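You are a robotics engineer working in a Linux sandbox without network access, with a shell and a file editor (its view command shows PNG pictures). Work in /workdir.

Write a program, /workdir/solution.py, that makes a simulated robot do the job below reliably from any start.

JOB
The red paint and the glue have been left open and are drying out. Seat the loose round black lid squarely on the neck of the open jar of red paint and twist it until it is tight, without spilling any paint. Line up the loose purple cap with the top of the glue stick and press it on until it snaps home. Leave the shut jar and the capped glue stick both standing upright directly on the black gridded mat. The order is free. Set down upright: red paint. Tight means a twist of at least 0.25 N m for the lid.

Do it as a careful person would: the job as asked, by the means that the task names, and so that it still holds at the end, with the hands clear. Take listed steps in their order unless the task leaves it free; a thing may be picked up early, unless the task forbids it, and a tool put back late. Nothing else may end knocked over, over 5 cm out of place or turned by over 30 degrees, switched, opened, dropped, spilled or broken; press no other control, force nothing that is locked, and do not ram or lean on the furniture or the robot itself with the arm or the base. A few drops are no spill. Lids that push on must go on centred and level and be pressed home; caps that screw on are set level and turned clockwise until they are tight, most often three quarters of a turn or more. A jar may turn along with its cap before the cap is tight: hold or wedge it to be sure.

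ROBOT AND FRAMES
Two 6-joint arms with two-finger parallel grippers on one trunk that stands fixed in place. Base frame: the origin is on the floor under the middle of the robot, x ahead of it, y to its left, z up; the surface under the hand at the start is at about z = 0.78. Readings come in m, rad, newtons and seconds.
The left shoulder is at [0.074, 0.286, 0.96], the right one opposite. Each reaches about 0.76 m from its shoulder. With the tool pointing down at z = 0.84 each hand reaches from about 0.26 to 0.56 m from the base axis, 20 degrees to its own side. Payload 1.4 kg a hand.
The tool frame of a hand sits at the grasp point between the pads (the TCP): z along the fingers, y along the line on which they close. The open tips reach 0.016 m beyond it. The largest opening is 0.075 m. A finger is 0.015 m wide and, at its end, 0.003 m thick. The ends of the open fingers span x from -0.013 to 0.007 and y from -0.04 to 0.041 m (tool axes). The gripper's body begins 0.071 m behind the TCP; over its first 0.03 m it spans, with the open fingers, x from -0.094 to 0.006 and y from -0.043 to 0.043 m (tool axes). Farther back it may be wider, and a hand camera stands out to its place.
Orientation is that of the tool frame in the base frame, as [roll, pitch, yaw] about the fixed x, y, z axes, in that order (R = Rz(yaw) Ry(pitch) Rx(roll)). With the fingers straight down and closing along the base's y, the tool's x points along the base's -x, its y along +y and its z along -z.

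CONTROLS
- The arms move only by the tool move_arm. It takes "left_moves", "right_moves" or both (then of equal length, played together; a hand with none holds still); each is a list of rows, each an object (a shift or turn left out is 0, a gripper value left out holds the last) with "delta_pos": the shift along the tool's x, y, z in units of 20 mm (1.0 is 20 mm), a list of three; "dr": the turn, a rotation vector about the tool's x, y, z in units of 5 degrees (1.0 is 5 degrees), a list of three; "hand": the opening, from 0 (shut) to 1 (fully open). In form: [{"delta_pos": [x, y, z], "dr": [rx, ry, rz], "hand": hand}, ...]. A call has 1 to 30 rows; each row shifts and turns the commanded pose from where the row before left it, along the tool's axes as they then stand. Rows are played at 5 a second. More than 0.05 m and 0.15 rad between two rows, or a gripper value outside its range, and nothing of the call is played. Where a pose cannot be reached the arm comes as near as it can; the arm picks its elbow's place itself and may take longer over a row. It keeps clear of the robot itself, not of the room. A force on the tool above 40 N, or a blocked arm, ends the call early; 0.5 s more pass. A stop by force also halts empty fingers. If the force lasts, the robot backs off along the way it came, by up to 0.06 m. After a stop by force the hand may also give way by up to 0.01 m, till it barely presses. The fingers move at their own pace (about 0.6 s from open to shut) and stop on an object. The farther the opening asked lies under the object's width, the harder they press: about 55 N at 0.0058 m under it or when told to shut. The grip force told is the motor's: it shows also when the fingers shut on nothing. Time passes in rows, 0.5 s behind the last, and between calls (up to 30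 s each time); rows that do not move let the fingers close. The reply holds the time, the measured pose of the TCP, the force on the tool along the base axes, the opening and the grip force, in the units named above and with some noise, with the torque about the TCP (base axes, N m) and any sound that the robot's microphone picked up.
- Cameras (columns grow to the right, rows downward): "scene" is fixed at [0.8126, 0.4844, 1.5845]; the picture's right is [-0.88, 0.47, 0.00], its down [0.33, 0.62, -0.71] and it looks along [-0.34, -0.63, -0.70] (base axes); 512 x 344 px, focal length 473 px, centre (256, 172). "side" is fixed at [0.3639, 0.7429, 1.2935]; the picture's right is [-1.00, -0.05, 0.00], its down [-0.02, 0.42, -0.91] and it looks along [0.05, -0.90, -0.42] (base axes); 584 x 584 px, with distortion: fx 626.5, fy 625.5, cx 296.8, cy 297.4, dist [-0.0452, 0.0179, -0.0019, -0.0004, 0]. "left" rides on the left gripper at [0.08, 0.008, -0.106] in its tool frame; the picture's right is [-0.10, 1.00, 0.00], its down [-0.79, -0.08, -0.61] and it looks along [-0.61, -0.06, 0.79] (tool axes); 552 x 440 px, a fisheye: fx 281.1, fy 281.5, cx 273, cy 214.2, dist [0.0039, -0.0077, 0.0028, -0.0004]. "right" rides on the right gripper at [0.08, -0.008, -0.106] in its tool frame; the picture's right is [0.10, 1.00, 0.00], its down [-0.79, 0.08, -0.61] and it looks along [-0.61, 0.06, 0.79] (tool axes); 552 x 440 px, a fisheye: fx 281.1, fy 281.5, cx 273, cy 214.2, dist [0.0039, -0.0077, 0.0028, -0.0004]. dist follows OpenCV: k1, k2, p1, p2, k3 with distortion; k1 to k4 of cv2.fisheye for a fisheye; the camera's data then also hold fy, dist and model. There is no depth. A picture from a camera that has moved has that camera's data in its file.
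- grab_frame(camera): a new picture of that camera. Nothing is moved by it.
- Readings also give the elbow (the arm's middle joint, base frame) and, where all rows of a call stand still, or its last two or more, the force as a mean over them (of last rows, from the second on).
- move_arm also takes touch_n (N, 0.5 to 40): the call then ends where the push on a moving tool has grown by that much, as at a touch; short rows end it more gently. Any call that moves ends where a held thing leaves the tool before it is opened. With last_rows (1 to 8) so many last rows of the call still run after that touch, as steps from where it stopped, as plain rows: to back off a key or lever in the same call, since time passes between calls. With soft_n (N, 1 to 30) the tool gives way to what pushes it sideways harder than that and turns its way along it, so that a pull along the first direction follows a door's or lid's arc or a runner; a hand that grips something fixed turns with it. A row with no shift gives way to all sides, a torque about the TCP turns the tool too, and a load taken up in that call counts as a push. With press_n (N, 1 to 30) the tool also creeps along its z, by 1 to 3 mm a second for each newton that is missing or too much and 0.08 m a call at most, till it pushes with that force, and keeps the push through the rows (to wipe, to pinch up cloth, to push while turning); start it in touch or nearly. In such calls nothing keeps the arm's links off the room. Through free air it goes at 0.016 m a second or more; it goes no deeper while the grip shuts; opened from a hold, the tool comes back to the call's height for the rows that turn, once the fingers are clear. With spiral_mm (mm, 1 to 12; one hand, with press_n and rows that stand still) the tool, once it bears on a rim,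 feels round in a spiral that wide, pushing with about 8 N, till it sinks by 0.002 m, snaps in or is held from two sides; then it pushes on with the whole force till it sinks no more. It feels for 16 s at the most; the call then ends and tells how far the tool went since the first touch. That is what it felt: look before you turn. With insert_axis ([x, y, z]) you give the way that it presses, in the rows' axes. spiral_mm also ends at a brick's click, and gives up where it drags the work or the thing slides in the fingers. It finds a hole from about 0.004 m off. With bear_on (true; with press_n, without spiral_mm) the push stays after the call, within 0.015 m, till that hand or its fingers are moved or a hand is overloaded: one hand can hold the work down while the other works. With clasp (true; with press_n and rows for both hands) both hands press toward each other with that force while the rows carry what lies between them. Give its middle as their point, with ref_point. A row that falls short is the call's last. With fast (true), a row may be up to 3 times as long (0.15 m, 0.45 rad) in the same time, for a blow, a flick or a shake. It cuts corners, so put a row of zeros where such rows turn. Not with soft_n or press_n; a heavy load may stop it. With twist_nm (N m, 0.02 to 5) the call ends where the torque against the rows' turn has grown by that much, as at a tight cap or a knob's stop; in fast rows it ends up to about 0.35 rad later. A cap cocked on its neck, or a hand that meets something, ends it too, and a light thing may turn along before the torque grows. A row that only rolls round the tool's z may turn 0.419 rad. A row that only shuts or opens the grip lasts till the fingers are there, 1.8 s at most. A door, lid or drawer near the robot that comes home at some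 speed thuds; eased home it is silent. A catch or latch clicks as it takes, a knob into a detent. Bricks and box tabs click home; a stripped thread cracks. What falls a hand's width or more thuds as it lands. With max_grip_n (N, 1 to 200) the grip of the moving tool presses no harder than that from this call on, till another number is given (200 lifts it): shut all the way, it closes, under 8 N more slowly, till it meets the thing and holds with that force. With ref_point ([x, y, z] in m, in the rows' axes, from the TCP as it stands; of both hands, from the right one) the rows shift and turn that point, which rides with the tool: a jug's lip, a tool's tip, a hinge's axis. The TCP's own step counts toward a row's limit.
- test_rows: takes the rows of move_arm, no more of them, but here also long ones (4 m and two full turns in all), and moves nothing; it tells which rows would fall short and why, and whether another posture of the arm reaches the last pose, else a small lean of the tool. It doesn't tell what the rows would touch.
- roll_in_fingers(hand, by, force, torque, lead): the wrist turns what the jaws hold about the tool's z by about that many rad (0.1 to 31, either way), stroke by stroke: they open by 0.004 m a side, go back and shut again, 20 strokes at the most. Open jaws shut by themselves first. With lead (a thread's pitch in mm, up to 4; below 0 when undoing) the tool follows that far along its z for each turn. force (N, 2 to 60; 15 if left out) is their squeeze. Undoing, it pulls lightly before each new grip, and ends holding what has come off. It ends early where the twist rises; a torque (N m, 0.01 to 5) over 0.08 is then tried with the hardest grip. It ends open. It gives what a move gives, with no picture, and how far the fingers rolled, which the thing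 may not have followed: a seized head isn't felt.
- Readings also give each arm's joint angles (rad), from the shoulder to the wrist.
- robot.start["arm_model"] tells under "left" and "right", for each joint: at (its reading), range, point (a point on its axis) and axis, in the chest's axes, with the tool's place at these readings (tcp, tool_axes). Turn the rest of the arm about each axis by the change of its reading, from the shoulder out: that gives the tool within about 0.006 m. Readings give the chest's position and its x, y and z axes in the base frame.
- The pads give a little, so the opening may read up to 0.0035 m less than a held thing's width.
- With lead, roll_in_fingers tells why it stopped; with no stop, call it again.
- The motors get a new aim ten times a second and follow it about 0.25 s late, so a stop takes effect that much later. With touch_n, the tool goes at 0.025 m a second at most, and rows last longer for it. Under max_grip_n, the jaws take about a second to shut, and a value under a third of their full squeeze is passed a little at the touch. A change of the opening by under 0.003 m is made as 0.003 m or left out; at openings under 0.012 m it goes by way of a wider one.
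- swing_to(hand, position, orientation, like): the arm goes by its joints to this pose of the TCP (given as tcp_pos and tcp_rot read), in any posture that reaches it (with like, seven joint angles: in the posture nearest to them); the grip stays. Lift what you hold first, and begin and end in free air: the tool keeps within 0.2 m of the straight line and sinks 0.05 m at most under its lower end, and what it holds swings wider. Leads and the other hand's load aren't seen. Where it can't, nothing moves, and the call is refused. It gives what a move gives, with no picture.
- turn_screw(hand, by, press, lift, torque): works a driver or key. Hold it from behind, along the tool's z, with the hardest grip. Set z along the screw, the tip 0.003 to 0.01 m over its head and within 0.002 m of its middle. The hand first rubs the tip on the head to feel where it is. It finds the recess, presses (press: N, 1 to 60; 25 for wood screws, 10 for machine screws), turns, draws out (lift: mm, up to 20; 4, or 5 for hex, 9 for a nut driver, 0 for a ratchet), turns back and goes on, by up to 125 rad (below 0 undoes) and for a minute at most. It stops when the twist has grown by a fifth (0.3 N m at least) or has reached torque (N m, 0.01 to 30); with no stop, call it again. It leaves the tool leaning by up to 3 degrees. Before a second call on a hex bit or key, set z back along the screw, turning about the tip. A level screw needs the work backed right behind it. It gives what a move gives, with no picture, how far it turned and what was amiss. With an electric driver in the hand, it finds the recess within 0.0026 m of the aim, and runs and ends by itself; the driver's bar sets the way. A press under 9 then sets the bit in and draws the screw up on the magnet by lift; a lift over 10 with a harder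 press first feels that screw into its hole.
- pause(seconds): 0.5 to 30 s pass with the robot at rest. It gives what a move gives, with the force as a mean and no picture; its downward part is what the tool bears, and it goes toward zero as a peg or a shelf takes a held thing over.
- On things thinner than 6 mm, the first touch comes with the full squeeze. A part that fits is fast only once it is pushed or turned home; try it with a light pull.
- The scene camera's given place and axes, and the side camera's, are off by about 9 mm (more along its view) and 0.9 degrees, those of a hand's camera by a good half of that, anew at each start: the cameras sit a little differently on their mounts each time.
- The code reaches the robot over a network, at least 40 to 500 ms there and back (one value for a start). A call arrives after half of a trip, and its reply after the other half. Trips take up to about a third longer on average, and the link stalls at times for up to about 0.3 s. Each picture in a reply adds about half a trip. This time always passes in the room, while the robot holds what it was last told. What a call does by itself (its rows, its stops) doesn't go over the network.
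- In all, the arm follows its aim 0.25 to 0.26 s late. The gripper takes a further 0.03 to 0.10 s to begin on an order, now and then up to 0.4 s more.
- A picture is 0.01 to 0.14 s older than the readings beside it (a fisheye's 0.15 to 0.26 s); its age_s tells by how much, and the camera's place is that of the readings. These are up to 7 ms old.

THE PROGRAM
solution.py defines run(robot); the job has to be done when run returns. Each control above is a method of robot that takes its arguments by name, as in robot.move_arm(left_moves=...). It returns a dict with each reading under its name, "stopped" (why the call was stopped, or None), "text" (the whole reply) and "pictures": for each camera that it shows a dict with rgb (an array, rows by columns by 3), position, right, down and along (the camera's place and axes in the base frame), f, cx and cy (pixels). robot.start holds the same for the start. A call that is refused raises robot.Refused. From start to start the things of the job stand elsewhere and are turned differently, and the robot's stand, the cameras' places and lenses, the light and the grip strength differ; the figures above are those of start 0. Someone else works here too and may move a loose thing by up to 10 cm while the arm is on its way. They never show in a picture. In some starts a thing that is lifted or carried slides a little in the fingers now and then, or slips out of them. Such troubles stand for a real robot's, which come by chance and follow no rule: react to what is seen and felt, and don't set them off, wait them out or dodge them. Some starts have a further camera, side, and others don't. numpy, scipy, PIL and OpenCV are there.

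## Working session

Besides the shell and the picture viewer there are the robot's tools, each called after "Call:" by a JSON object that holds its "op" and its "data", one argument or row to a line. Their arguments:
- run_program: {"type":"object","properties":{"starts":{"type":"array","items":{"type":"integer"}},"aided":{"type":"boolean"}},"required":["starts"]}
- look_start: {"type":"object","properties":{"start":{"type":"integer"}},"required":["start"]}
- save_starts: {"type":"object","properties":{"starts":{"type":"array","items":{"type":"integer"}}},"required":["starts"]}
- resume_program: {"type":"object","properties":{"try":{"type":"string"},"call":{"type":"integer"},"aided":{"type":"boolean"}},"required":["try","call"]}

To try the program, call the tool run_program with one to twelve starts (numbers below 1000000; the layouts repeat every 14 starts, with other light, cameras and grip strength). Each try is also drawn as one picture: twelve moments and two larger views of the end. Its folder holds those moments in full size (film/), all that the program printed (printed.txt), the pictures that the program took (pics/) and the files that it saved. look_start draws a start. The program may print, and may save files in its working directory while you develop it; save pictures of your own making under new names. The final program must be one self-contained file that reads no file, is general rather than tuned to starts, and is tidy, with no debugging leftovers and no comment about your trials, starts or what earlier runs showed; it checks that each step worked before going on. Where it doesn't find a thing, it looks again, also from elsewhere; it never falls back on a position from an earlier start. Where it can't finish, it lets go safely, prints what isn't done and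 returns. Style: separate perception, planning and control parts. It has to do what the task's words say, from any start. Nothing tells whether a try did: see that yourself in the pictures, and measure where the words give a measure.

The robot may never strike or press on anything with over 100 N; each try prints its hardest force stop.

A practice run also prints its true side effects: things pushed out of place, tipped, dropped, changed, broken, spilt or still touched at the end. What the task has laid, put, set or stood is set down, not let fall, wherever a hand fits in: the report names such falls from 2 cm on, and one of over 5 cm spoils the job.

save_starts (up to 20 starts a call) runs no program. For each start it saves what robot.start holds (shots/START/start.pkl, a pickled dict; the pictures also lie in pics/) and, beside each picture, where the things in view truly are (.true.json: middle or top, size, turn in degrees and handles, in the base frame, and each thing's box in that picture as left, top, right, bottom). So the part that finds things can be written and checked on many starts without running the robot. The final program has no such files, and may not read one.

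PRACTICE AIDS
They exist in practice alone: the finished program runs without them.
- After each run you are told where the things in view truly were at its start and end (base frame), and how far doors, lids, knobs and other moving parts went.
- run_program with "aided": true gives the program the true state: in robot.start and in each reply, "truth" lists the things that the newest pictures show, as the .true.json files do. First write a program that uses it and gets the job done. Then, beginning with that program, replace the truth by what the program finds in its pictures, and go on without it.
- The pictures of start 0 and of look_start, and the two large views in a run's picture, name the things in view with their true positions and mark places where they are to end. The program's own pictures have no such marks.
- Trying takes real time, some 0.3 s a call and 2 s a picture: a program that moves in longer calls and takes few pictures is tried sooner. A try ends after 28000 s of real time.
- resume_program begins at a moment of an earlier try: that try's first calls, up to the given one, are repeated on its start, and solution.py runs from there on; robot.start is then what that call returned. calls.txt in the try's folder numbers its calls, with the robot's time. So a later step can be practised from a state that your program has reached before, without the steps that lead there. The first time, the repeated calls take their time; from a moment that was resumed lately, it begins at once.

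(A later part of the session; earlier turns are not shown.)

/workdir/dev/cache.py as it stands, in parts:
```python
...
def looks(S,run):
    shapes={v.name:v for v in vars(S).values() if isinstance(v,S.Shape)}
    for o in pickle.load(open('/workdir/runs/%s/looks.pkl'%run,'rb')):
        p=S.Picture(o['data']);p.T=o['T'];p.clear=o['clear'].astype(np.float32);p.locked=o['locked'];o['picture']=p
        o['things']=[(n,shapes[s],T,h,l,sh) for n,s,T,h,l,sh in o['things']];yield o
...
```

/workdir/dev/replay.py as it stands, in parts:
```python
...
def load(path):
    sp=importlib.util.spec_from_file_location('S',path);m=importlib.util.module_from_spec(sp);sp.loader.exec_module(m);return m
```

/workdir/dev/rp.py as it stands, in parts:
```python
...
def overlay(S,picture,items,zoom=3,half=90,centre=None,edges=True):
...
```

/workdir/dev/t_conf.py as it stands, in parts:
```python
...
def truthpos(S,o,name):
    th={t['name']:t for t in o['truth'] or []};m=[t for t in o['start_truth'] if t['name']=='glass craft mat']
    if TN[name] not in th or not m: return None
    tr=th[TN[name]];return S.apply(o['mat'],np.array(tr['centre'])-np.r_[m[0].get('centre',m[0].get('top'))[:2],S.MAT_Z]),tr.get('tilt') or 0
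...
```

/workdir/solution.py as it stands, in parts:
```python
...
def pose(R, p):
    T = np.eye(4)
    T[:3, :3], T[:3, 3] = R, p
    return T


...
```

```bash
cd /workdir && sed -n 250,500p src/p5.py
```

```text
        return arm.load_pose[2, 3] - base.point(height)[2]

    def mate(self, top, base, seat, edges, push):
        """Put a top on its base and push it; where it is caught on an edge, try a little aside. Returns the arm."""
        plan = self.plan_mating(top, base, seat)
        arm = plan.arm
        if top.perched:
            self.grip(top, plan)
        else:
            self.pick(top, plan)
            self.bring(arm, base.point(base.shape.height + 0.016), plan.put)
            self.expect(arm, base, 0.015)
            self.lower_onto(arm, base, edges[0], np.zeros(3), plan.put)
        aim = Aim(arm.aside, plan.tilt, edges[-1].play)
        for tries in range(12):
            offset = arm.load_pose[:3, 3] - base.point(edges[-1].height)
            if self.depth_left(arm, base, edges[0].height) > -0.0035:
                edge = edges[0]
            elif push(arm, tries):
                return arm
            else:
                edge = edges[-1]
                aim.too_low.append(0.0006 - self.depth_left(arm, base, edge.height))
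            aim.caught_at(offset, edge.play)
            self.lower_onto(arm, base, edge, aim.best(), plan.put)
        raise Setback(f"the {top.name} does not go onto the {base.name}")

    def push_cap(self, arm, tries):
        """Push the held cap harder and harder till it snaps. Returns False where it rests on the edge of the neck."""
        for force in (8, 13, 18, 24, 30):
            arm.bear(force)
            if arm.heard_snap:
                arm.bear(min(force + 3, 20))
                break
            caught = self.depth_left(arm, self.scene.stick, STICK_NECK.height) > -0.0025 - 0.00025 * force
            if caught and force >= (13 if tries < 5 else 18):
                arm.bear(0)
                return arm.heard_snap
        else:
            self.full_pushes += 1
        arm.bear(0)
        return True

    def cap_glue(self):
        stick, cap = self.scene.stick, self.scene.cap
        arm = self.mate(cap, stick, CAP_HOME, [GLUE_TOP, STICK_NECK], self.push_cap)
        self.release(arm)
        self.note_snap()
        self.withdraw(arm)
        self.expect(arm, stick, 0.015)
        if stick.shape is not CAPPED_STICK:
            raise Setback("the cap did not snap")

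    def note_snap(self):
        """The cap is home once it has been heard to snap, or has twice gone no deeper under the hardest push."""
        stick, cap = self.scene.stick, self.scene.cap
        if cap in self.scene.things and (any(arm.heard_snap for arm in self.arms) or self.full_pushes > 1):
            self.scene.join(stick, cap)
            for arm in self.arms:
                if arm.load is cap:
                    arm.load, arm.grasp, stick.held = stick, arm.grasp @ pose(np.eye(3), -UP * CAP_HOME), True

    @staticmethod
    def push_lid(arm, _):
        arm.bear(8)
        arm.bear(0)
        return True

    def seat_lid(self):
        jar, lid = self.scene.jar, self.scene.lid
        arm = self.mate(lid, jar, LID_START, [JAR_RIM], self.push_lid)
        self.release(arm)
        self.withdraw(arm)
        if not self.scene.top_shows(arm.look(self.scene.mat), jar, lid):
            self.scene.lose(lid)
            raise Setback("the lid does not sit on the jar")
        self.scene.join(jar, lid)

    def run_down(self):
        """Turn the lid down its thread with one hand, pushing so that the table holds the jar."""
        jar = self.scene.jar
        self.find(jar)
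        plan = self.planner.transfer(jar, [(0, jar.point(0))], sweep=RUN_DOWN_SWEEP)
        if plan is None:
            raise Setback("no hand can turn the lid")
        arm, azimuth = plan.arm, plan.put + RUN_DOWN_SWEEP
        self.make_room_for(arm)
        self.reach(arm, jar, jar.grip_height, azimuth, plan.tilt, opening_for(jar))
        while True:
            self.take(arm, jar)
            arm.bear(RUN_DOWN_PUSH)
            start, centre = arm.tool, arm.load_pose[:3, 3]
            path = [arm.calibration.joints(turned(start, centre, -a)) for a in np.linspace(0, 2 * RUN_DOWN_SWEEP, 17)[1:]]
            arm.play([arm.loaded(q, centre, RUN_DOWN_PUSH, 0.15) for q in path if q is not None])
            self.run_down_turn += 2 * RUN_DOWN_SWEEP
            arm.bear(0)
            self.release(arm)
            if self.run_down_turn >= RUN_DOWN_TURN:
                break
            again = grasp_pose(jar.point(jar.grip_height), azimuth, plan.tilt)
            arm.glide(turned(again, jar.point(0), -RUN_DOWN_SWEEP), again, step=0.02)
            self.centre_on(arm, jar, jar.grip_height, azimuth, plan.tilt)
        self.withdraw(arm)
        self.expect(arm, jar, 0.015)

    def tighten(self):
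        """One hand holds the jar's body while the other twists the lid until both feel it tight."""
        jar = self.scene.jar
        self.find(jar)
        cost, plan = self.planner.two_hands(jar, jar.point(0))
        if cost > 3:
            places = [(extra + self.planner.two_hands(jar, foot)[0], foot)
                      for extra, foot in self.planner.free_places(jar, False, MIDDLE, 14)]
            if min((c for c, _ in places), default=np.inf) < cost - 0.5:
                self.move(jar, places)
                cost, plan = self.planner.two_hands(jar, jar.point(0))
        if plan is None:
            raise Setback("there is no room for both hands at the jar")
        holder, turner, azimuth = plan
        self.make_room_for(holder)
        self.reach(holder, jar, HOLD_HEIGHT, azimuth, HOLD_TILT, WIDEST)
        self.close_on(holder, jar, 2 * JAR.radius)
        self.reach(turner, jar, jar.grip_height, azimuth + TURN_FROM, TURN_TILT, TURN_OPENING)
        for _ in range(14):
            self.close_on(turner, jar, jar.width)
            self.tight = self.twist(holder, turner, jar.point(jar.grip_height)) >= TWIST_ENOUGH
            turner.relax()
            turner.set_fingers(TURN_OPENING)
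            if self.tight:
                break
            turner.glide(grasp_pose(jar.point(jar.grip_height), azimuth + TURN_FROM, TURN_TILT))
            self.centre_on(turner, jar, jar.grip_height, azimuth + TURN_FROM, TURN_TILT)
        self.withdraw(turner)
        self.park(turner)
        holder.set_fingers(WIDEST)
        self.withdraw(holder)
        self.expect(holder, jar, 0.015)
        if not self.tight:
            raise Setback("the lid does not get tight")

    def twist(self, holder, turner, centre):
        """One clockwise stroke of the turning hand. Returns the highest twist that the two hands felt."""
        start, offset, peak = turner.tool, turner.command - turner.q, 0.0
        for angle in np.linspace(0, TURN_TO - TURN_FROM, 13)[1:]:
            q = turner.calibration.joints(turned(start, centre, angle))
            if q is None:
                break
            turner.play([q + offset] * 2)
            holder.take_in(turner.reply)
            peak = max(peak, (turner.twist_felt(centre) - holder.twist_felt(centre)) / 2)
            if peak >= TWIST_AIM:
                break
        return peak

    def on_mat(self, thing):
        return not thing.lost and self.scene.ground.inset(thing.point(0)) > thing.shape.radius + 0.026

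    def put_on_mat(self, thing):
        self.find(thing)
        if not self.on_mat(thing):
            self.move(thing, self.planner.free_places(thing, True, thing.point(0)))

    def glue_steps(self):
        """What is still to be done about the glue, each with the step that does it."""
        stick = self.scene.stick
        steps = [(stick.shape is CAPPED_STICK, "press the cap onto the glue stick", self.cap_glue),
                 (self.on_mat(stick), "stand the glue stick on the mat", lambda: self.put_on_mat(stick))]
        return [(text, step) for done, text, step in steps if not done]

    def paint_steps(self):
        """What is still to be done about the paint, each with the step that does it."""
        jar = self.scene.jar
        steps = [(jar.shape is SHUT_JAR, "seat the lid on the jar", self.seat_lid),
                 (self.tight or self.run_down_turn >= RUN_DOWN_TURN, "run the lid down", self.run_down),
                 (self.tight, "twist the lid tight", self.tighten),
                 (self.on_mat(jar), "stand the jar on the mat", lambda: self.put_on_mat(jar))]
        return [(text, step) for done, text, step in steps if not done]

    def inspect(self):
        """See once more that what was stood on the mat is still there, and leave the hands clear."""
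        for thing in (self.scene.jar, self.scene.stick):
            if self.on_mat(thing) and thing not in self.view_of(thing):
                self.scene.lose(thing)
        for arm in self.arms:
            self.park(arm)

    def attempt(self, step):
        """Take a step; after a setback, clear the hands. Returns whether the step went well."""
        try:
            if any(arm.load for arm in self.arms):
                raise Setback("a hand is still full")
            step()
            return True
        except Setback as setback:
            print(f"Setback: {setback}.")
        for tries in range(6):
            try:
                self.note_snap()
                self.clear_hands(with_care=tries < 3)
                break
            except Setback as setback:
                print(f"Setback while clearing the hands: {setback}.")
        return False

    def run(self):
        """Work through the job. Returns what is left undone."""
        self.attempt(self.calibrate)
        for _ in range(3):
            for steps in (self.glue_steps, self.paint_steps):
                setbacks = 0
                for _ in range(10):
                    if steps() and setbacks < 3:
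                        setbacks += not self.attempt(steps()[0][1])
            self.attempt(self.inspect)
            undone = [text for text, _ in self.glue_steps() + self.paint_steps()]
            if not undone:
                break
        return undone


def get_bearings(robot, arms):
    """Find the mat, and how each camera sits on its hand, with the hands high over the table. Returns the mat's pose."""
    mat = find_mat([Picture(data) for data in robot.start["pictures"].values()])
    for x, y, turn in ((0.26, 0.26, 0), (0.27, 0.16, 0.35), (0.3, 0.34, -0.35), (0.24, 0.2, -0.5), (0.36, 0.2, 0.6)):
        for arm in arms:
            q = over_point(arm, np.array([x, arm.side * y, TABLE_Z + 0.17]), arm.side * turn)
            if q is not None and (mat is None or not arm.mount_known):
                arm.travel([q], WIDEST)
                arm.find_mount()
        if mat is None:
            scene_picture = Picture(robot.grab_frame(camera="scene")["pictures"]["scene"])
            mat = find_mat([scene_picture] + [arm.finger_pictures[-1] for arm in arms])
    if mat is None:
        raise Setback("the mat is nowhere to be seen")
    return mat


def run(robot):
    arms = [Arm(robot, hand) for hand in ("left", "right")]
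    try:
        undone = Job(arms, Scene(get_bearings(robot, arms))).run()
    except Setback as setback:
        undone = [f"the whole job, as {setback}"]
    print("Not done: " + "; ".join(undone) + "." if undone else "Done: jar and glue stick are shut and stand on the mat.")
```

```bash
cd /workdir && cat dev/ed.py dev/fast.py dev/crop.py; sed -n 1,60p dev/rp.py; sed -n 305,334p src/p1.py; ls runs | tail -30
```

```text
def sub(f,a,b,n=1):
    f='/workdir/src/'+f;s=open(f).read(); assert s.count(a)>=1,(f,a); assert n==0 or s.count(a)==1,('many',f,a); open(f,'w').write(s.replace(a,b))
"""camera poses of all looks of a run without the scene work, cached"""
import sys;sys.path.insert(0,'/workdir/dev')
from cache import *
import cache as C
def cache_to(run,sol,stop):
    f=C.replay
    C.replay=lambda run,sol,hook:f(run,sol,stop,hook=hook)
    C.cache(run,sol);C.replay=f
if __name__=='__main__':
    from multiprocessing import Pool
    Pool(2).starmap(cache_to,[(a.split(':')[0],sys.argv[1],int(a.split(':')[1])) for a in sys.argv[2:]])
"""crops round a thing: python3 dev/crop.py name run:n,n ..."""
import sys;sys.path.insert(0,'/workdir/dev')
from t_conf import *
S=load('/workdir/solution.py');name=sys.argv[1];ims=[]
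for a in sys.argv[2:]:
    run,ns=a.split(':');ns=list(map(int,ns.split(',')))
    for o in looks(S,run):
        t=truthpos(S,o,name)
        if o['n'] not in ns or t is None: continue
        p=o['picture'];c=p.project(t[0]);h=p.focal[0]*(.024 if name=='cap' else .04)/np.linalg.norm(t[0]-p.T[:3,3])
        im=cv2.warpAffine(p.rgb[...,::-1],np.array([[125/h,0,125-c[0]*125/h],[0,125/h,125-c[1]*125/h]]),(250,250),flags=cv2.INTER_CUBIC)
        im=(255*(im.clip(0,255)/255)**.7).astype(np.uint8);cv2.putText(im,'%s %s t%s'%(run[-2:],o['n'],t[1]),(5,15),0,.5,(0,255,0),1);ims.append(im)
n=6;ims+=[ims[0]*0]*(-len(ims)%n)
cv2.imwrite('/workdir/pics/z%s.png'%name,np.vstack([np.hstack(ims[i:i+n]) for i in range(0,len(ims),n)]))
"""replay a run with a given solution file up to a call; returns module, job"""
import sys,io,contextlib
sys.path.insert(0,'/workdir/dev')
from replay import *
import cv2
def replay(run,sol,stop=None,quiet=True,hook=None):
    S=load(sol);J=[]
    f=S.Job.__init__
    def init(s,*a): f(s,*a);J.append(s)
    S.Job.__init__=init
    if hook: hook(S,J)
    r=Fake('/workdir/runs/'+run,stop)
    try:
        with contextlib.redirect_stdout(io.StringIO() if quiet else sys.stdout): S.run(r)
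    except Done: pass
    return S,J[0],r
def overlay(S,picture,items,zoom=3,half=90,centre=None,edges=True):
    uv0=picture.project(items[0][1][:3,3]+[0,0,items[0][0].height/2]) if centre is None else np.array(centre)
    x0,y0=int(np.clip(uv0[0]-half,0,picture.gray.shape[1]-2*half)),int(np.clip(uv0[1]-half,0,picture.gray.shape[0]-2*half))
    im=(255*(picture.rgb/255)**.6).astype(np.uint8)[y0:y0+2*half,x0:x0+2*half,::-1]
    im=cv2.resize(im,None,fx=zoom,fy=zoom,interpolation=cv2.INTER_CUBIC)
    for k,(shape,T) in enumerate(items):
        pts=shape.edges(S.apply(S.inv(T),picture.T[:3,3]),0.0015)[0]
        for u in picture.project(S.apply(T,pts)):
            cv2.circle(im,(int((u[0]-x0+.5)*zoom),int((u[1]-y0+.5)*zoom)),1,[(0,255,0),(0,255,255),(255,255,0),(255,0,255)][k],-1)
    return im
    Returns the edge points (own frame), the pixels found, the edges' normals, and how many were looked for."""
    eye = apply(inv(T), picture.T[:3, 3])
    points, along = shape.edges(eye, 2.5 * np.linalg.norm(eye) / picture.focal[0])
    uv = picture.project(apply(T, points))
    tangent = unit(picture.project(apply(T, points + 1e-4 * along)) - uv)
    normal = np.c_[-tangent[:, 1], tangent[:, 0]]
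    scene = [(shape, T)] + list(others)
    near, far = ([cast_scene(picture, scene, uv + s * d * normal) for s in (-1, 1)] for d in (0.1, 1.8))
    distance = np.linalg.norm(points - eye, axis=1)
    keep = ((near[0][0] != near[1][0]) & (near[0][0] == far[0][0]) & (near[1][0] == far[1][0])
            & (np.minimum(near[0][1], near[1][1]) > 0.96 * distance)
            & (sample(picture.clear, uv) > 0.99))
    points, uv, normal = points[keep], uv[keep], normal[keep]
    sides = [near[0][0][keep], near[1][0][keep]]
    steps = np.arange(-np.ceil(reach) - 2, np.ceil(reach) + 2.1, 0.5)
    line = uv[:, None] + normal[:, None] * steps[:, None]
    rgb, colours = sample(picture.rgb, line, True), sample(picture.colours, line)
    strength = np.linalg.norm(rgb[:, 5:-3] - rgb[:, 3:-5], axis=-1) + np.linalg.norm(rgb[:, 6:-2] - rgb[:, 2:-6], axis=-1) / 2
    index = np.arange(len(uv))
    score = np.minimum(strength, 60) + 0.1 * strength
    for mine, theirs, window in ((sides[0], sides[1], slice(0, -8)), (sides[1], sides[0], slice(8, None))):
        like = colours[index, window, np.where(mine == OTHER, theirs, mine)]
        score *= np.where((mine == OTHER)[:, None], np.maximum(1 - like, 0.4), like)
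    score[:, 1:-1] *= (strength[:, 1:-1] >= strength[:, 2:]) & (strength[:, 1:-1] >= strength[:, :-2])
    score[:, [0, -1]] = 0
    best = np.clip((score / (1 + (steps[4:-4] / reach) ** 2)).argmax(1), 1, score.shape[1] - 2)
    a, b, c = (strength[index, best + k] for k in (-1, 0, 1))
    offset = steps[4:-4][best] + 0.25 * (a - c) / np.minimum(a - 2 * b + c, -1e-6)
    found = uv + normal * offset[:, None]
    good = (score[index, best] > 8) & (sample(picture.clear, found) > 0.99)
019_start10
019_start11
019_start12
019_start13
019_start4
019_start7
020_start5
020_start7
021_start10
021_start11
021_start14
021_start15
021_start16
021_start17
021_start18
021_start9
022_start16
022_start19
022_start20
022_start21
022_start22
022_start23
022_start24
022_start9
023_start25
023_start26
023_start27
023_start28
023_start29
023_start30
```

```bash
cd /workdir && cat dev/cache.py dev/t_conf.py dev/replay.py; grep -n "jar -" runs/023_start25/dev.txt runs/023_start28/dev.txt | head -12 | cut -c1-200
```

```text
"""cache the looks of runs: picture data with solved poses and scene state"""
from rp import *
import pickle,os
def cache(run,sol):
    out=[]
    def hook(S,J):
        f=S.Job.look
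        def look(s,arm):
            r=f(s,arm);p=arm.picture;R=S._R[0]
            out.append(dict(n=len(R.log),hand=arm.hand,data=R.log[-1][2]['pictures'][arm.hand],T=p.T.copy(),clear=p.clear>0,locked=p.locked,tool=arm.tool,gap=arm.gap,mat=s.scene.mat,
              things=[(t.name,t.shape.name,None if t.pose is None else t.pose.copy(),t.held,t.lost,t in r) for t in s.scene.things],truth=R.log[-1][2].get('truth'),start_truth=R.start.get('truth')))
            return r
        S.Job.look=look
    replay(run,sol,hook=hook);pickle.dump(out,open('/workdir/runs/%s/looks.pkl'%run,'wb'))
def looks(S,run):
    shapes={v.name:v for v in vars(S).values() if isinstance(v,S.Shape)}
    for o in pickle.load(open('/workdir/runs/%s/looks.pkl'%run,'rb')):
        p=S.Picture(o['data']);p.T=o['T'];p.clear=o['clear'].astype(np.float32);p.locked=o['locked'];o['picture']=p
        o['things']=[(n,shapes[s],T,h,l,sh) for n,s,T,h,l,sh in o['things']];yield o
if __name__=='__main__':
    for run in sys.argv[2:]: cache(run,sys.argv[1])
import sys;sys.path.insert(0,'/workdir/dev')
from cache import *
from multiprocessing import Pool
import glob
TN={'paint jar':'brick red paint jar','glue stick':'glue stick','lid':'lid','cap':'glue stick cap'};H={'paint jar':.029,'glue stick':.0398,'lid':.0064,'cap':.0128}
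def truthpos(S,o,name):
    th={t['name']:t for t in o['truth'] or []};m=[t for t in o['start_truth'] if t['name']=='glass craft mat']
    if TN[name] not in th or not m: return None
    tr=th[TN[name]];return S.apply(o['mat'],np.array(tr['centre'])-np.r_[m[0].get('centre',m[0].get('top'))[:2],S.MAT_Z]),tr.get('tilt') or 0
def work(a):
    run,opts=a;S=load('/workdir/solution.py');vars(S).update(opts);out=[];rng=np.random.default_rng(0)
    for o in looks(S,run):
        for n,shape,T,held,lost,sh in o['things']:
            t=truthpos(S,o,n)
            if held or t is None or t[1]>1 or t[0][2]-H[n]>.79: continue
            foot=t[0]-[0,0,H[n]];foot[2]=S.MAT_Z if foot[2]>.783 else S.TABLE_Z
            others=[(s,TT) for nn,s,TT,h,l,_ in o['things'] if nn!=n and not l]
            g=S.pose(np.eye(3),foot+np.r_[rng.normal(0,.002,2),0]);col,vis=S.agreement(o['picture'],shape,S.pose(np.eye(3),foot),others)
            if vis<.6: continue
            R=S.confirm(o['picture'],shape,g,others,True);N=S.confirm(o['picture'],shape,g,others,False)
            out.append((shape.name,run,o['n'],R is not None,N is not None,np.nan if R is None else 1e3*np.linalg.norm((S.apply(R,[0,0,H[n]])-t[0])[:2]),np.linalg.norm(foot-o['T'][:3,3])))
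    return out
if __name__=='__main__':
    runs=[r.split('/')[-2] for r in glob.glob('/workdir/runs/02[1-9]*/looks.pkl')]
    for opts in eval(sys.argv[1]):
        out=sum(Pool().map(work,[(r,opts) for r in runs]),[]);print(opts)
        for s in sorted({o[0] for o in out}):
            for nm,f in (('near',lambda d:d<.22),('far',lambda d:d>=.22)):
                x=[o for o in out if o[0]==s and f(o[6])];e=np.array([o[5] for o in x])
                if x: print('  %-13s %-4s n %3d ok %.2f new %.2f err med %.2f p90 %.2f max %.1f'%(s,nm,len(x),np.mean([o[3] for o in x]),np.mean([o[4] for o in x]),np.nanmedian(e),np.nanpercentile(e,90),np.nanmax(e)))
import pickle,sys,importlib.util,numpy as np
class Done(BaseException): pass
class Fake:
    class Refused(Exception): pass
    def __init__(s,run,stop=None):
        s.start,s.all=pickle.load(open(run+'/log.pkl','rb'));s.log=[];s.stop=stop
    def __getattr__(s,n):
        def f(**k):
            for rows in (k.get('left_moves'),k.get('right_moves')):
                for i,r in enumerate(rows or []):
                    if np.linalg.norm(r['delta_pos'])*.02>.05 or np.radians(5*np.linalg.norm(r['dr']))>.15:
                        print('FAKE REFUSED',len(s.log),i,np.round(r['delta_pos'],2),np.round(r['dr'],2),file=sys.stderr);raise s.Refused('too far')
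            if len(s.log)>=min(len(s.all),s.stop or 1e9): raise Done()
            e=s.all[len(s.log)]
            if e[0]!=n: print('DIVERGED at',len(s.log),n,e[0]);raise Done()
            s.log.append(e);return e[2]
        return f
def load(path):
    sp=importlib.util.spec_from_file_location('S',path);m=importlib.util.module_from_spec(sp);sp.loader.exec_module(m);return m
runs/023_start25/dev.txt:6:  look 11 l lock 1.1/0.3 | jar -22/15/70/100 +118/72/63/100 e[0.7 1.9 -0.1] | stick -15/21/66/100 +54/69/56/96 e[0.5 1.0 -0.2] | lid +48/100/97/73 e[0.8 0.0 0.4] | cap?
runs/023_start25/dev.txt:164:  look 329 l lock 0.5/0.1 | jar -31/78/59/18 | lid +64/100/96/100 +64/100/96/100 e[0.8 0.4 0.5]
runs/023_start25/dev.txt:195:  look 383 r lock 1.2/0.0 | jar -46/23/93/100 | stick +39/51/79/57 e[0.6 -0.3 -0.2]
runs/023_start25/dev.txt:297:  look 587 r lock 0.5/0.2 | jar -14/47/69/14 | stick +134/78/92/100 e[0.6 1.1 0.0] | cap* 34>36/37 e[1.1 0.8 -0.1] t0/180
runs/023_start25/dev.txt:359:  look 744 r lock 0.5/0.2 | jar -14/48/68/14 | stick +139/81/93/100 e[-0.1 0.4 -0.0] | cap* 31>40/40 e[0.8 0.8 -0.4] t0/180
runs/023_start25/dev.txt:421:  look 903 r lock 1.1/0.3 | jar -19/61/70/14 | stick +131/77/92/100 e[-0.1 0.2 -0.0] | cap* 33>38/37 e[1.1 0.1 -1.3] t1/179
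runs/023_start25/dev.txt:527:  look 1147 r lock 0.6/0.1 | jar -17/68/95/15 | stick +107/70/86/100 e[0.4 -0.4 -0.1] | cap +45/63/94/100 e[0.2 0.3 -0.2] t0/180
runs/023_start25/dev.txt:532:  look 1152 r lock 0.4/0.2 | jar -19/70/95/17 | stick +104/69/83/100 e[0.4 -0.5 -0.1] | cap +45/65/93/100 e[0.0 0.3 -0.2] t0/180
runs/023_start25/dev.txt:588:  look 1305 r lock 0.8/0.1 | jar -17/74/99/29 | stick +103/64/77/100 e[0.5 -0.0 -0.1] | cap +52/73/94/100 e[0.2 0.2 -0.2] t0/180
runs/023_start25/dev.txt:652:  look 1485 r lock 0.6/0.1 | jar -21/72/95/22 | stick +109/71/84/100 e[0.3 0.6 -0.0] | cap +56/79/93/100 e[0.2 -0.0 -0.2] t0/180
runs/023_start28/dev.txt:17:  look 27 r nolock | jar -51/67/76/21 | stick +156/86/94/88 e[-0.5 0.4 0.3] | cap +67/74/89/100 e[-0.6 0.3 -0.1]
runs/023_start28/dev.txt:68:  look 89 r lock 0.5/0.0 | jar -33/62/76/25 | stick +148/79/85/100 +148/79/85/100 +147/78/87/100 e[-0.0 0.5 -0.2]
```

```bash
cd /workdir && grep -n -E "jar -[0-9]+/[0-9]+/[0-9]+/(100|[6-9][0-9])" runs/023_start2[58]/dev.txt runs/022*/dev.txt | cut -c1-170 | head -20; sed -n 190,200p runs/023_start25/dev.txt | cut -c1-170
```

```text
runs/023_start25/dev.txt:6:  look 11 l lock 1.1/0.3 | jar -22/15/70/100 +118/72/63/100 e[0.7 1.9 -0.1] | stick -15/21/66/100 +54/69/56/96 e[0.5 1.0 -0.2] | lid +48/100/97
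runs/023_start25/dev.txt:195:  look 383 r lock 1.2/0.0 | jar -46/23/93/100 | stick +39/51/79/57 e[0.6 -0.3 -0.2]
runs/023_start28/dev.txt:118:  look 166 r lock 1.2/0.2 | jar -59/29/86/100
runs/023_start28/dev.txt:133:  look 188 r lock 0.9/0.1 | jar -29/14/88/100
runs/022_start16/dev.txt:6:  look 11 l lock 1.0/0.2 | jar -24/15/60/100 +117/70/72/100 e[1.5 1.1 -0.3] | stick? -9/11/62/100 | lid +43/83/97/87 e[0.8 0.0 0.4] | cap? -7/2
runs/022_start19/dev.txt:6:  look 11 l lock 0.8/0.4 | jar -29/16/63/100 +140/74/73/100 e[0.7 1.0 -0.3] | stick? -8/11/65/100 | lid? -18/21/90/100 | cap? -6/19/52/100
runs/022_start19/dev.txt:195:  look 297 l lock 0.5/0.0 | jar -43/22/77/100 | stick +30/65/75/46 e[0.7 -1.0 -0.2]
runs/022_start19/dev.txt:212:  look 326 l lock 0.4/0.1 | jar -41/21/77/100 | stick +27/68/78/42 e[0.7 -0.9 -0.2]
  settle 1 [-1.4 -0.3 -5.1] -> [-0.6 0.4 -1.5 0.0 0.2 0.1]
> 375 take right paint jar
  bear 378 28.0 z -4.1 [-1.6 -2.5 26. ] gap 44.2
  bear 380 0 z -0.8 [-1.9 -1.2  2.1] gap 44.2
> 380 release right
  look 383 r lock 1.2/0.0 | jar -46/23/93/100 | stick +39/51/79/57 e[0.6 -0.3 -0.2]
Setback: the paint jar is not where it was.
> 383 clear_hands
> 388 run_down
> 388 find paint jar
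  look 390 r lock 1.2/0.1 | jar +84/72/92/100 +92/79/92/100 e[0.2 0.1 0.1] | stick +58/67/66/100 e[0.6 -0.3 -0.2] | cap +29/71/78/100 e[0.3 0.4 -0.2] t0/180
```

```bash
cd /workdir && cat > dev/t_rej.py <<'E'
import sys;sys.path.insert(0,'/workdir/dev')
from t_conf import *
S=load('/workdir/solution.py');ims=[]
for o in looks(S,'023_start28'):
    if o['n'] not in (166,188): continue
    p=o['picture'];t=truthpos(S,o,'paint jar')
    n,shape,T,*_=o['things'][0]
    print(o['n'],shape.name,t,T[:3,3])
    ims.append(overlay(S,p,[(shape,T)],zoom=3,half=100))
    ims.append(overlay(S,p,[(shape,S.pose(np.eye(3),t[0]-[0,0,.029]))],zoom=3,half=100))
cv2.imwrite('/workdir/pics/z.png',np.vstack([np.hstack(ims[:2]),np.hstack(ims[2:])]))
E
python3 dev/t_rej.py; sed -n 108,136p runs/023_start28/dev.txt | cut -c1-170
```

```text
  lower 157 lid tilt 8 edge 58.1 aim [-0.2 -0.0 0.0] got [0.8 0.3 -5.9]
  bear 158 8 z 51.6 [-3.9 -2.2  4.7] gap 44.1
  bear 159 0 z 52.5 [-1.9 -0.7 -0.2] gap 44.1
> 159 release right
  = 162 top_shows True 0.0s
> 162 run_down
> 162 find paint jar
  = 162 transfer (right 0.140 0.583 [ 0.37 -0.09  0.78] 0.582) 0.0s
> 162 reach right paint jar 0.058 1.246 0.140 0.067
  look 164 r lock 1.1/0.2 | jar +57/37/88/100 e[0.2 2.3 0.0]
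  look 166 r lock 1.2/0.2 | jar -59/29/86/100
Setback: the paint jar is not where it was.
> 166 clear_hands
> 171 run_down
> 171 find paint jar
  look 173 r lock 0.5/0.1 | jar +65/58/87/100 +48/44/91/100 e[-0.9 -0.0 0.0] | stick +42/88/90/63 e[0.9 -0.6 -0.1]
  = 173 transfer (right 0.140 0.584 [ 0.37 -0.09  0.78] 0.584) 0.0s
> 173 reach right paint jar 0.058 1.247 0.140 0.067
  look 175 r lock 0.8/0.2 | jar +55/36/88/100 e[0.2 2.0 0.1]
  look 177 r lock 0.9/0.1 | jar +74/36/86/100 e[0.5 3.6 -0.1]
  settle 3 [-0.1 3.9 -2.9] -> [0.0 0.6 0.7 -0.1 -0.2 0.1]
> 180 take right paint jar
  bear 183 28.0 z -4.1 [-1.2 -0.6 25.7] gap 44.1
  bear 185 0 z -1.3 [-2.4 -0.9  3.5] gap 44.1
> 185 release right
  look 188 r lock 0.9/0.1 | jar -29/14/88/100
Setback: the paint jar is not where it was.
> 188 clear_hands
> 193 inspectTraceback (most recent call last):
  File "/workdir/dev/t_rej.py", line 11, in <module>
    cv2.imwrite('/workdir/pics/z.png',np.vstack([np.hstack(ims[:2]),np.hstack(ims[2:])]))
                                                 ~~~~~~~~~^^^^^^^^^
    return _nx.concatenate(arrs, 1, dtype=dtype, casting=casting)
           ~~~~~~~~~~~~~~~^^^^^^^^^^^^^^^^^^^^^^^^^^^^^^^^^^^^^^^
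ValueError: need at least one array to concatenate
```

View /workdir/pics/z.png

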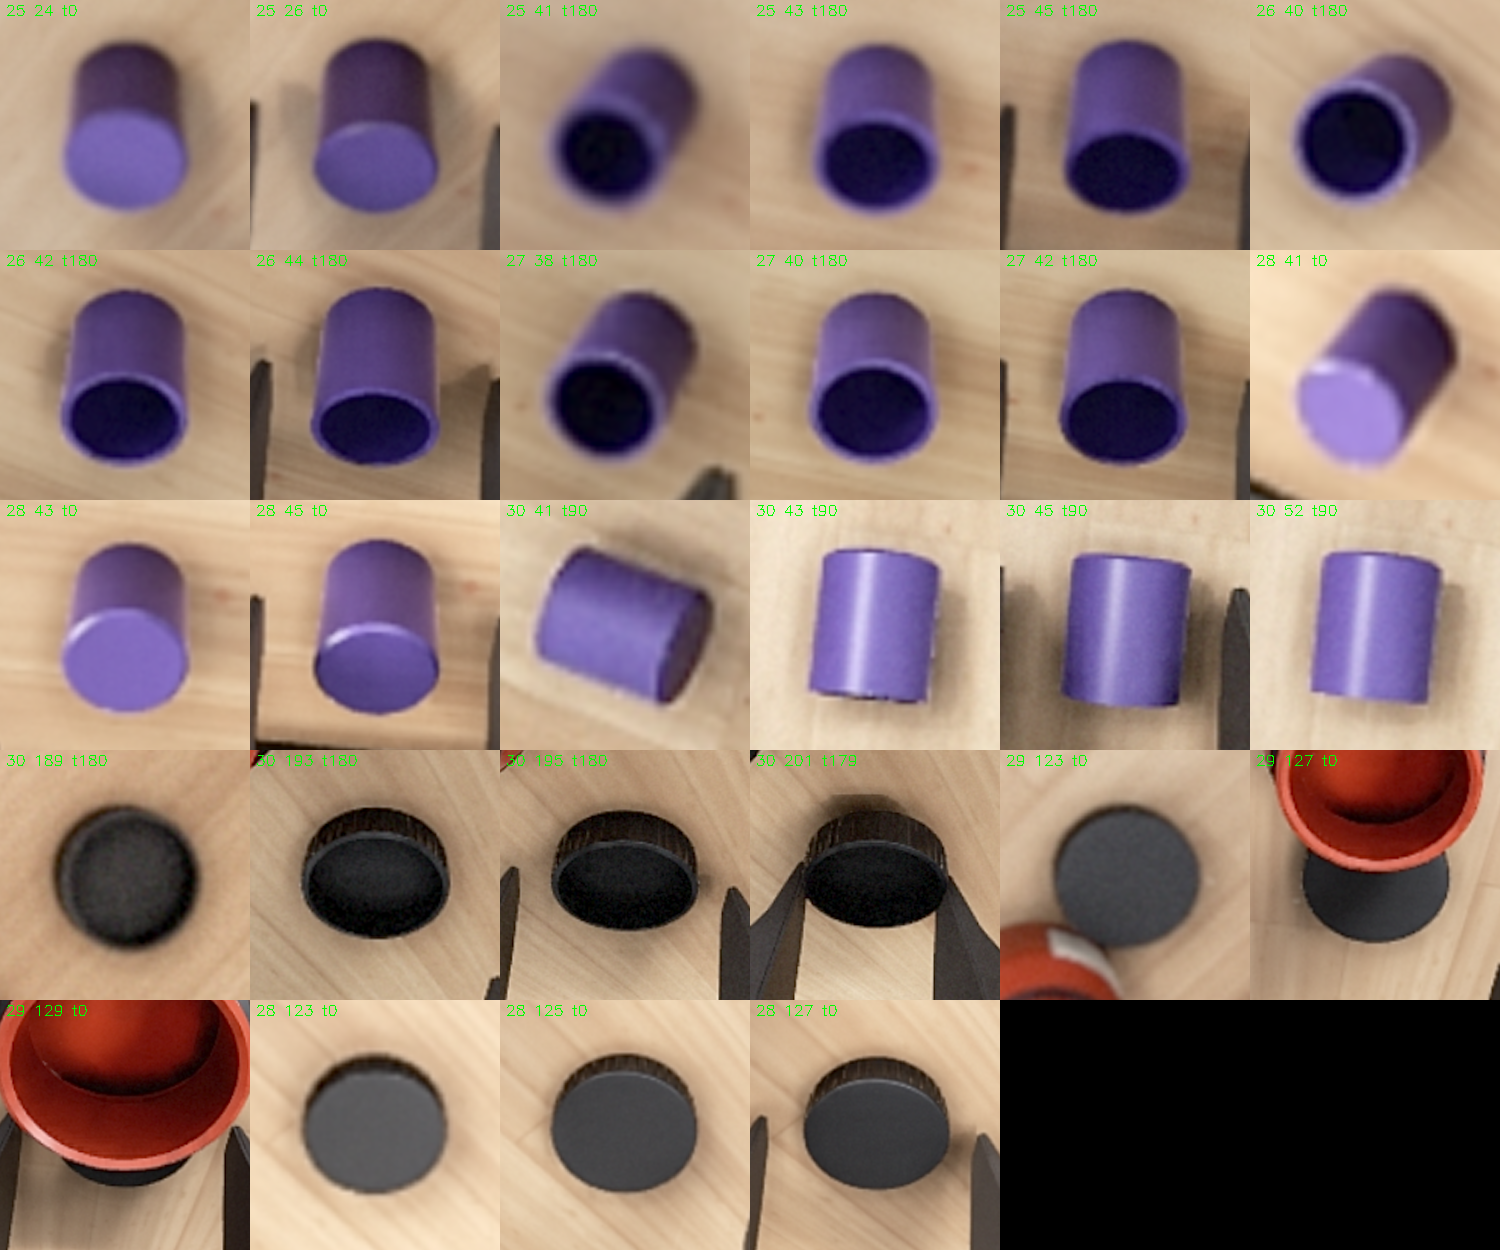

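```bash
cd /workdir && python3 dev/fast.py dev/sol023.py 023_start28:200 023_start25:390 2>&1 | tail -3; python3 dev/t_rej.py
```

```text
166 shut jar (array([ 0.373, -0.094,  0.809]), 0) [ 0.37329535 -0.09170525  0.78004674]
188 shut jar (array([ 0.372, -0.094,  0.809]), 0) [ 0.37631849 -0.09475951  0.77866026]
```

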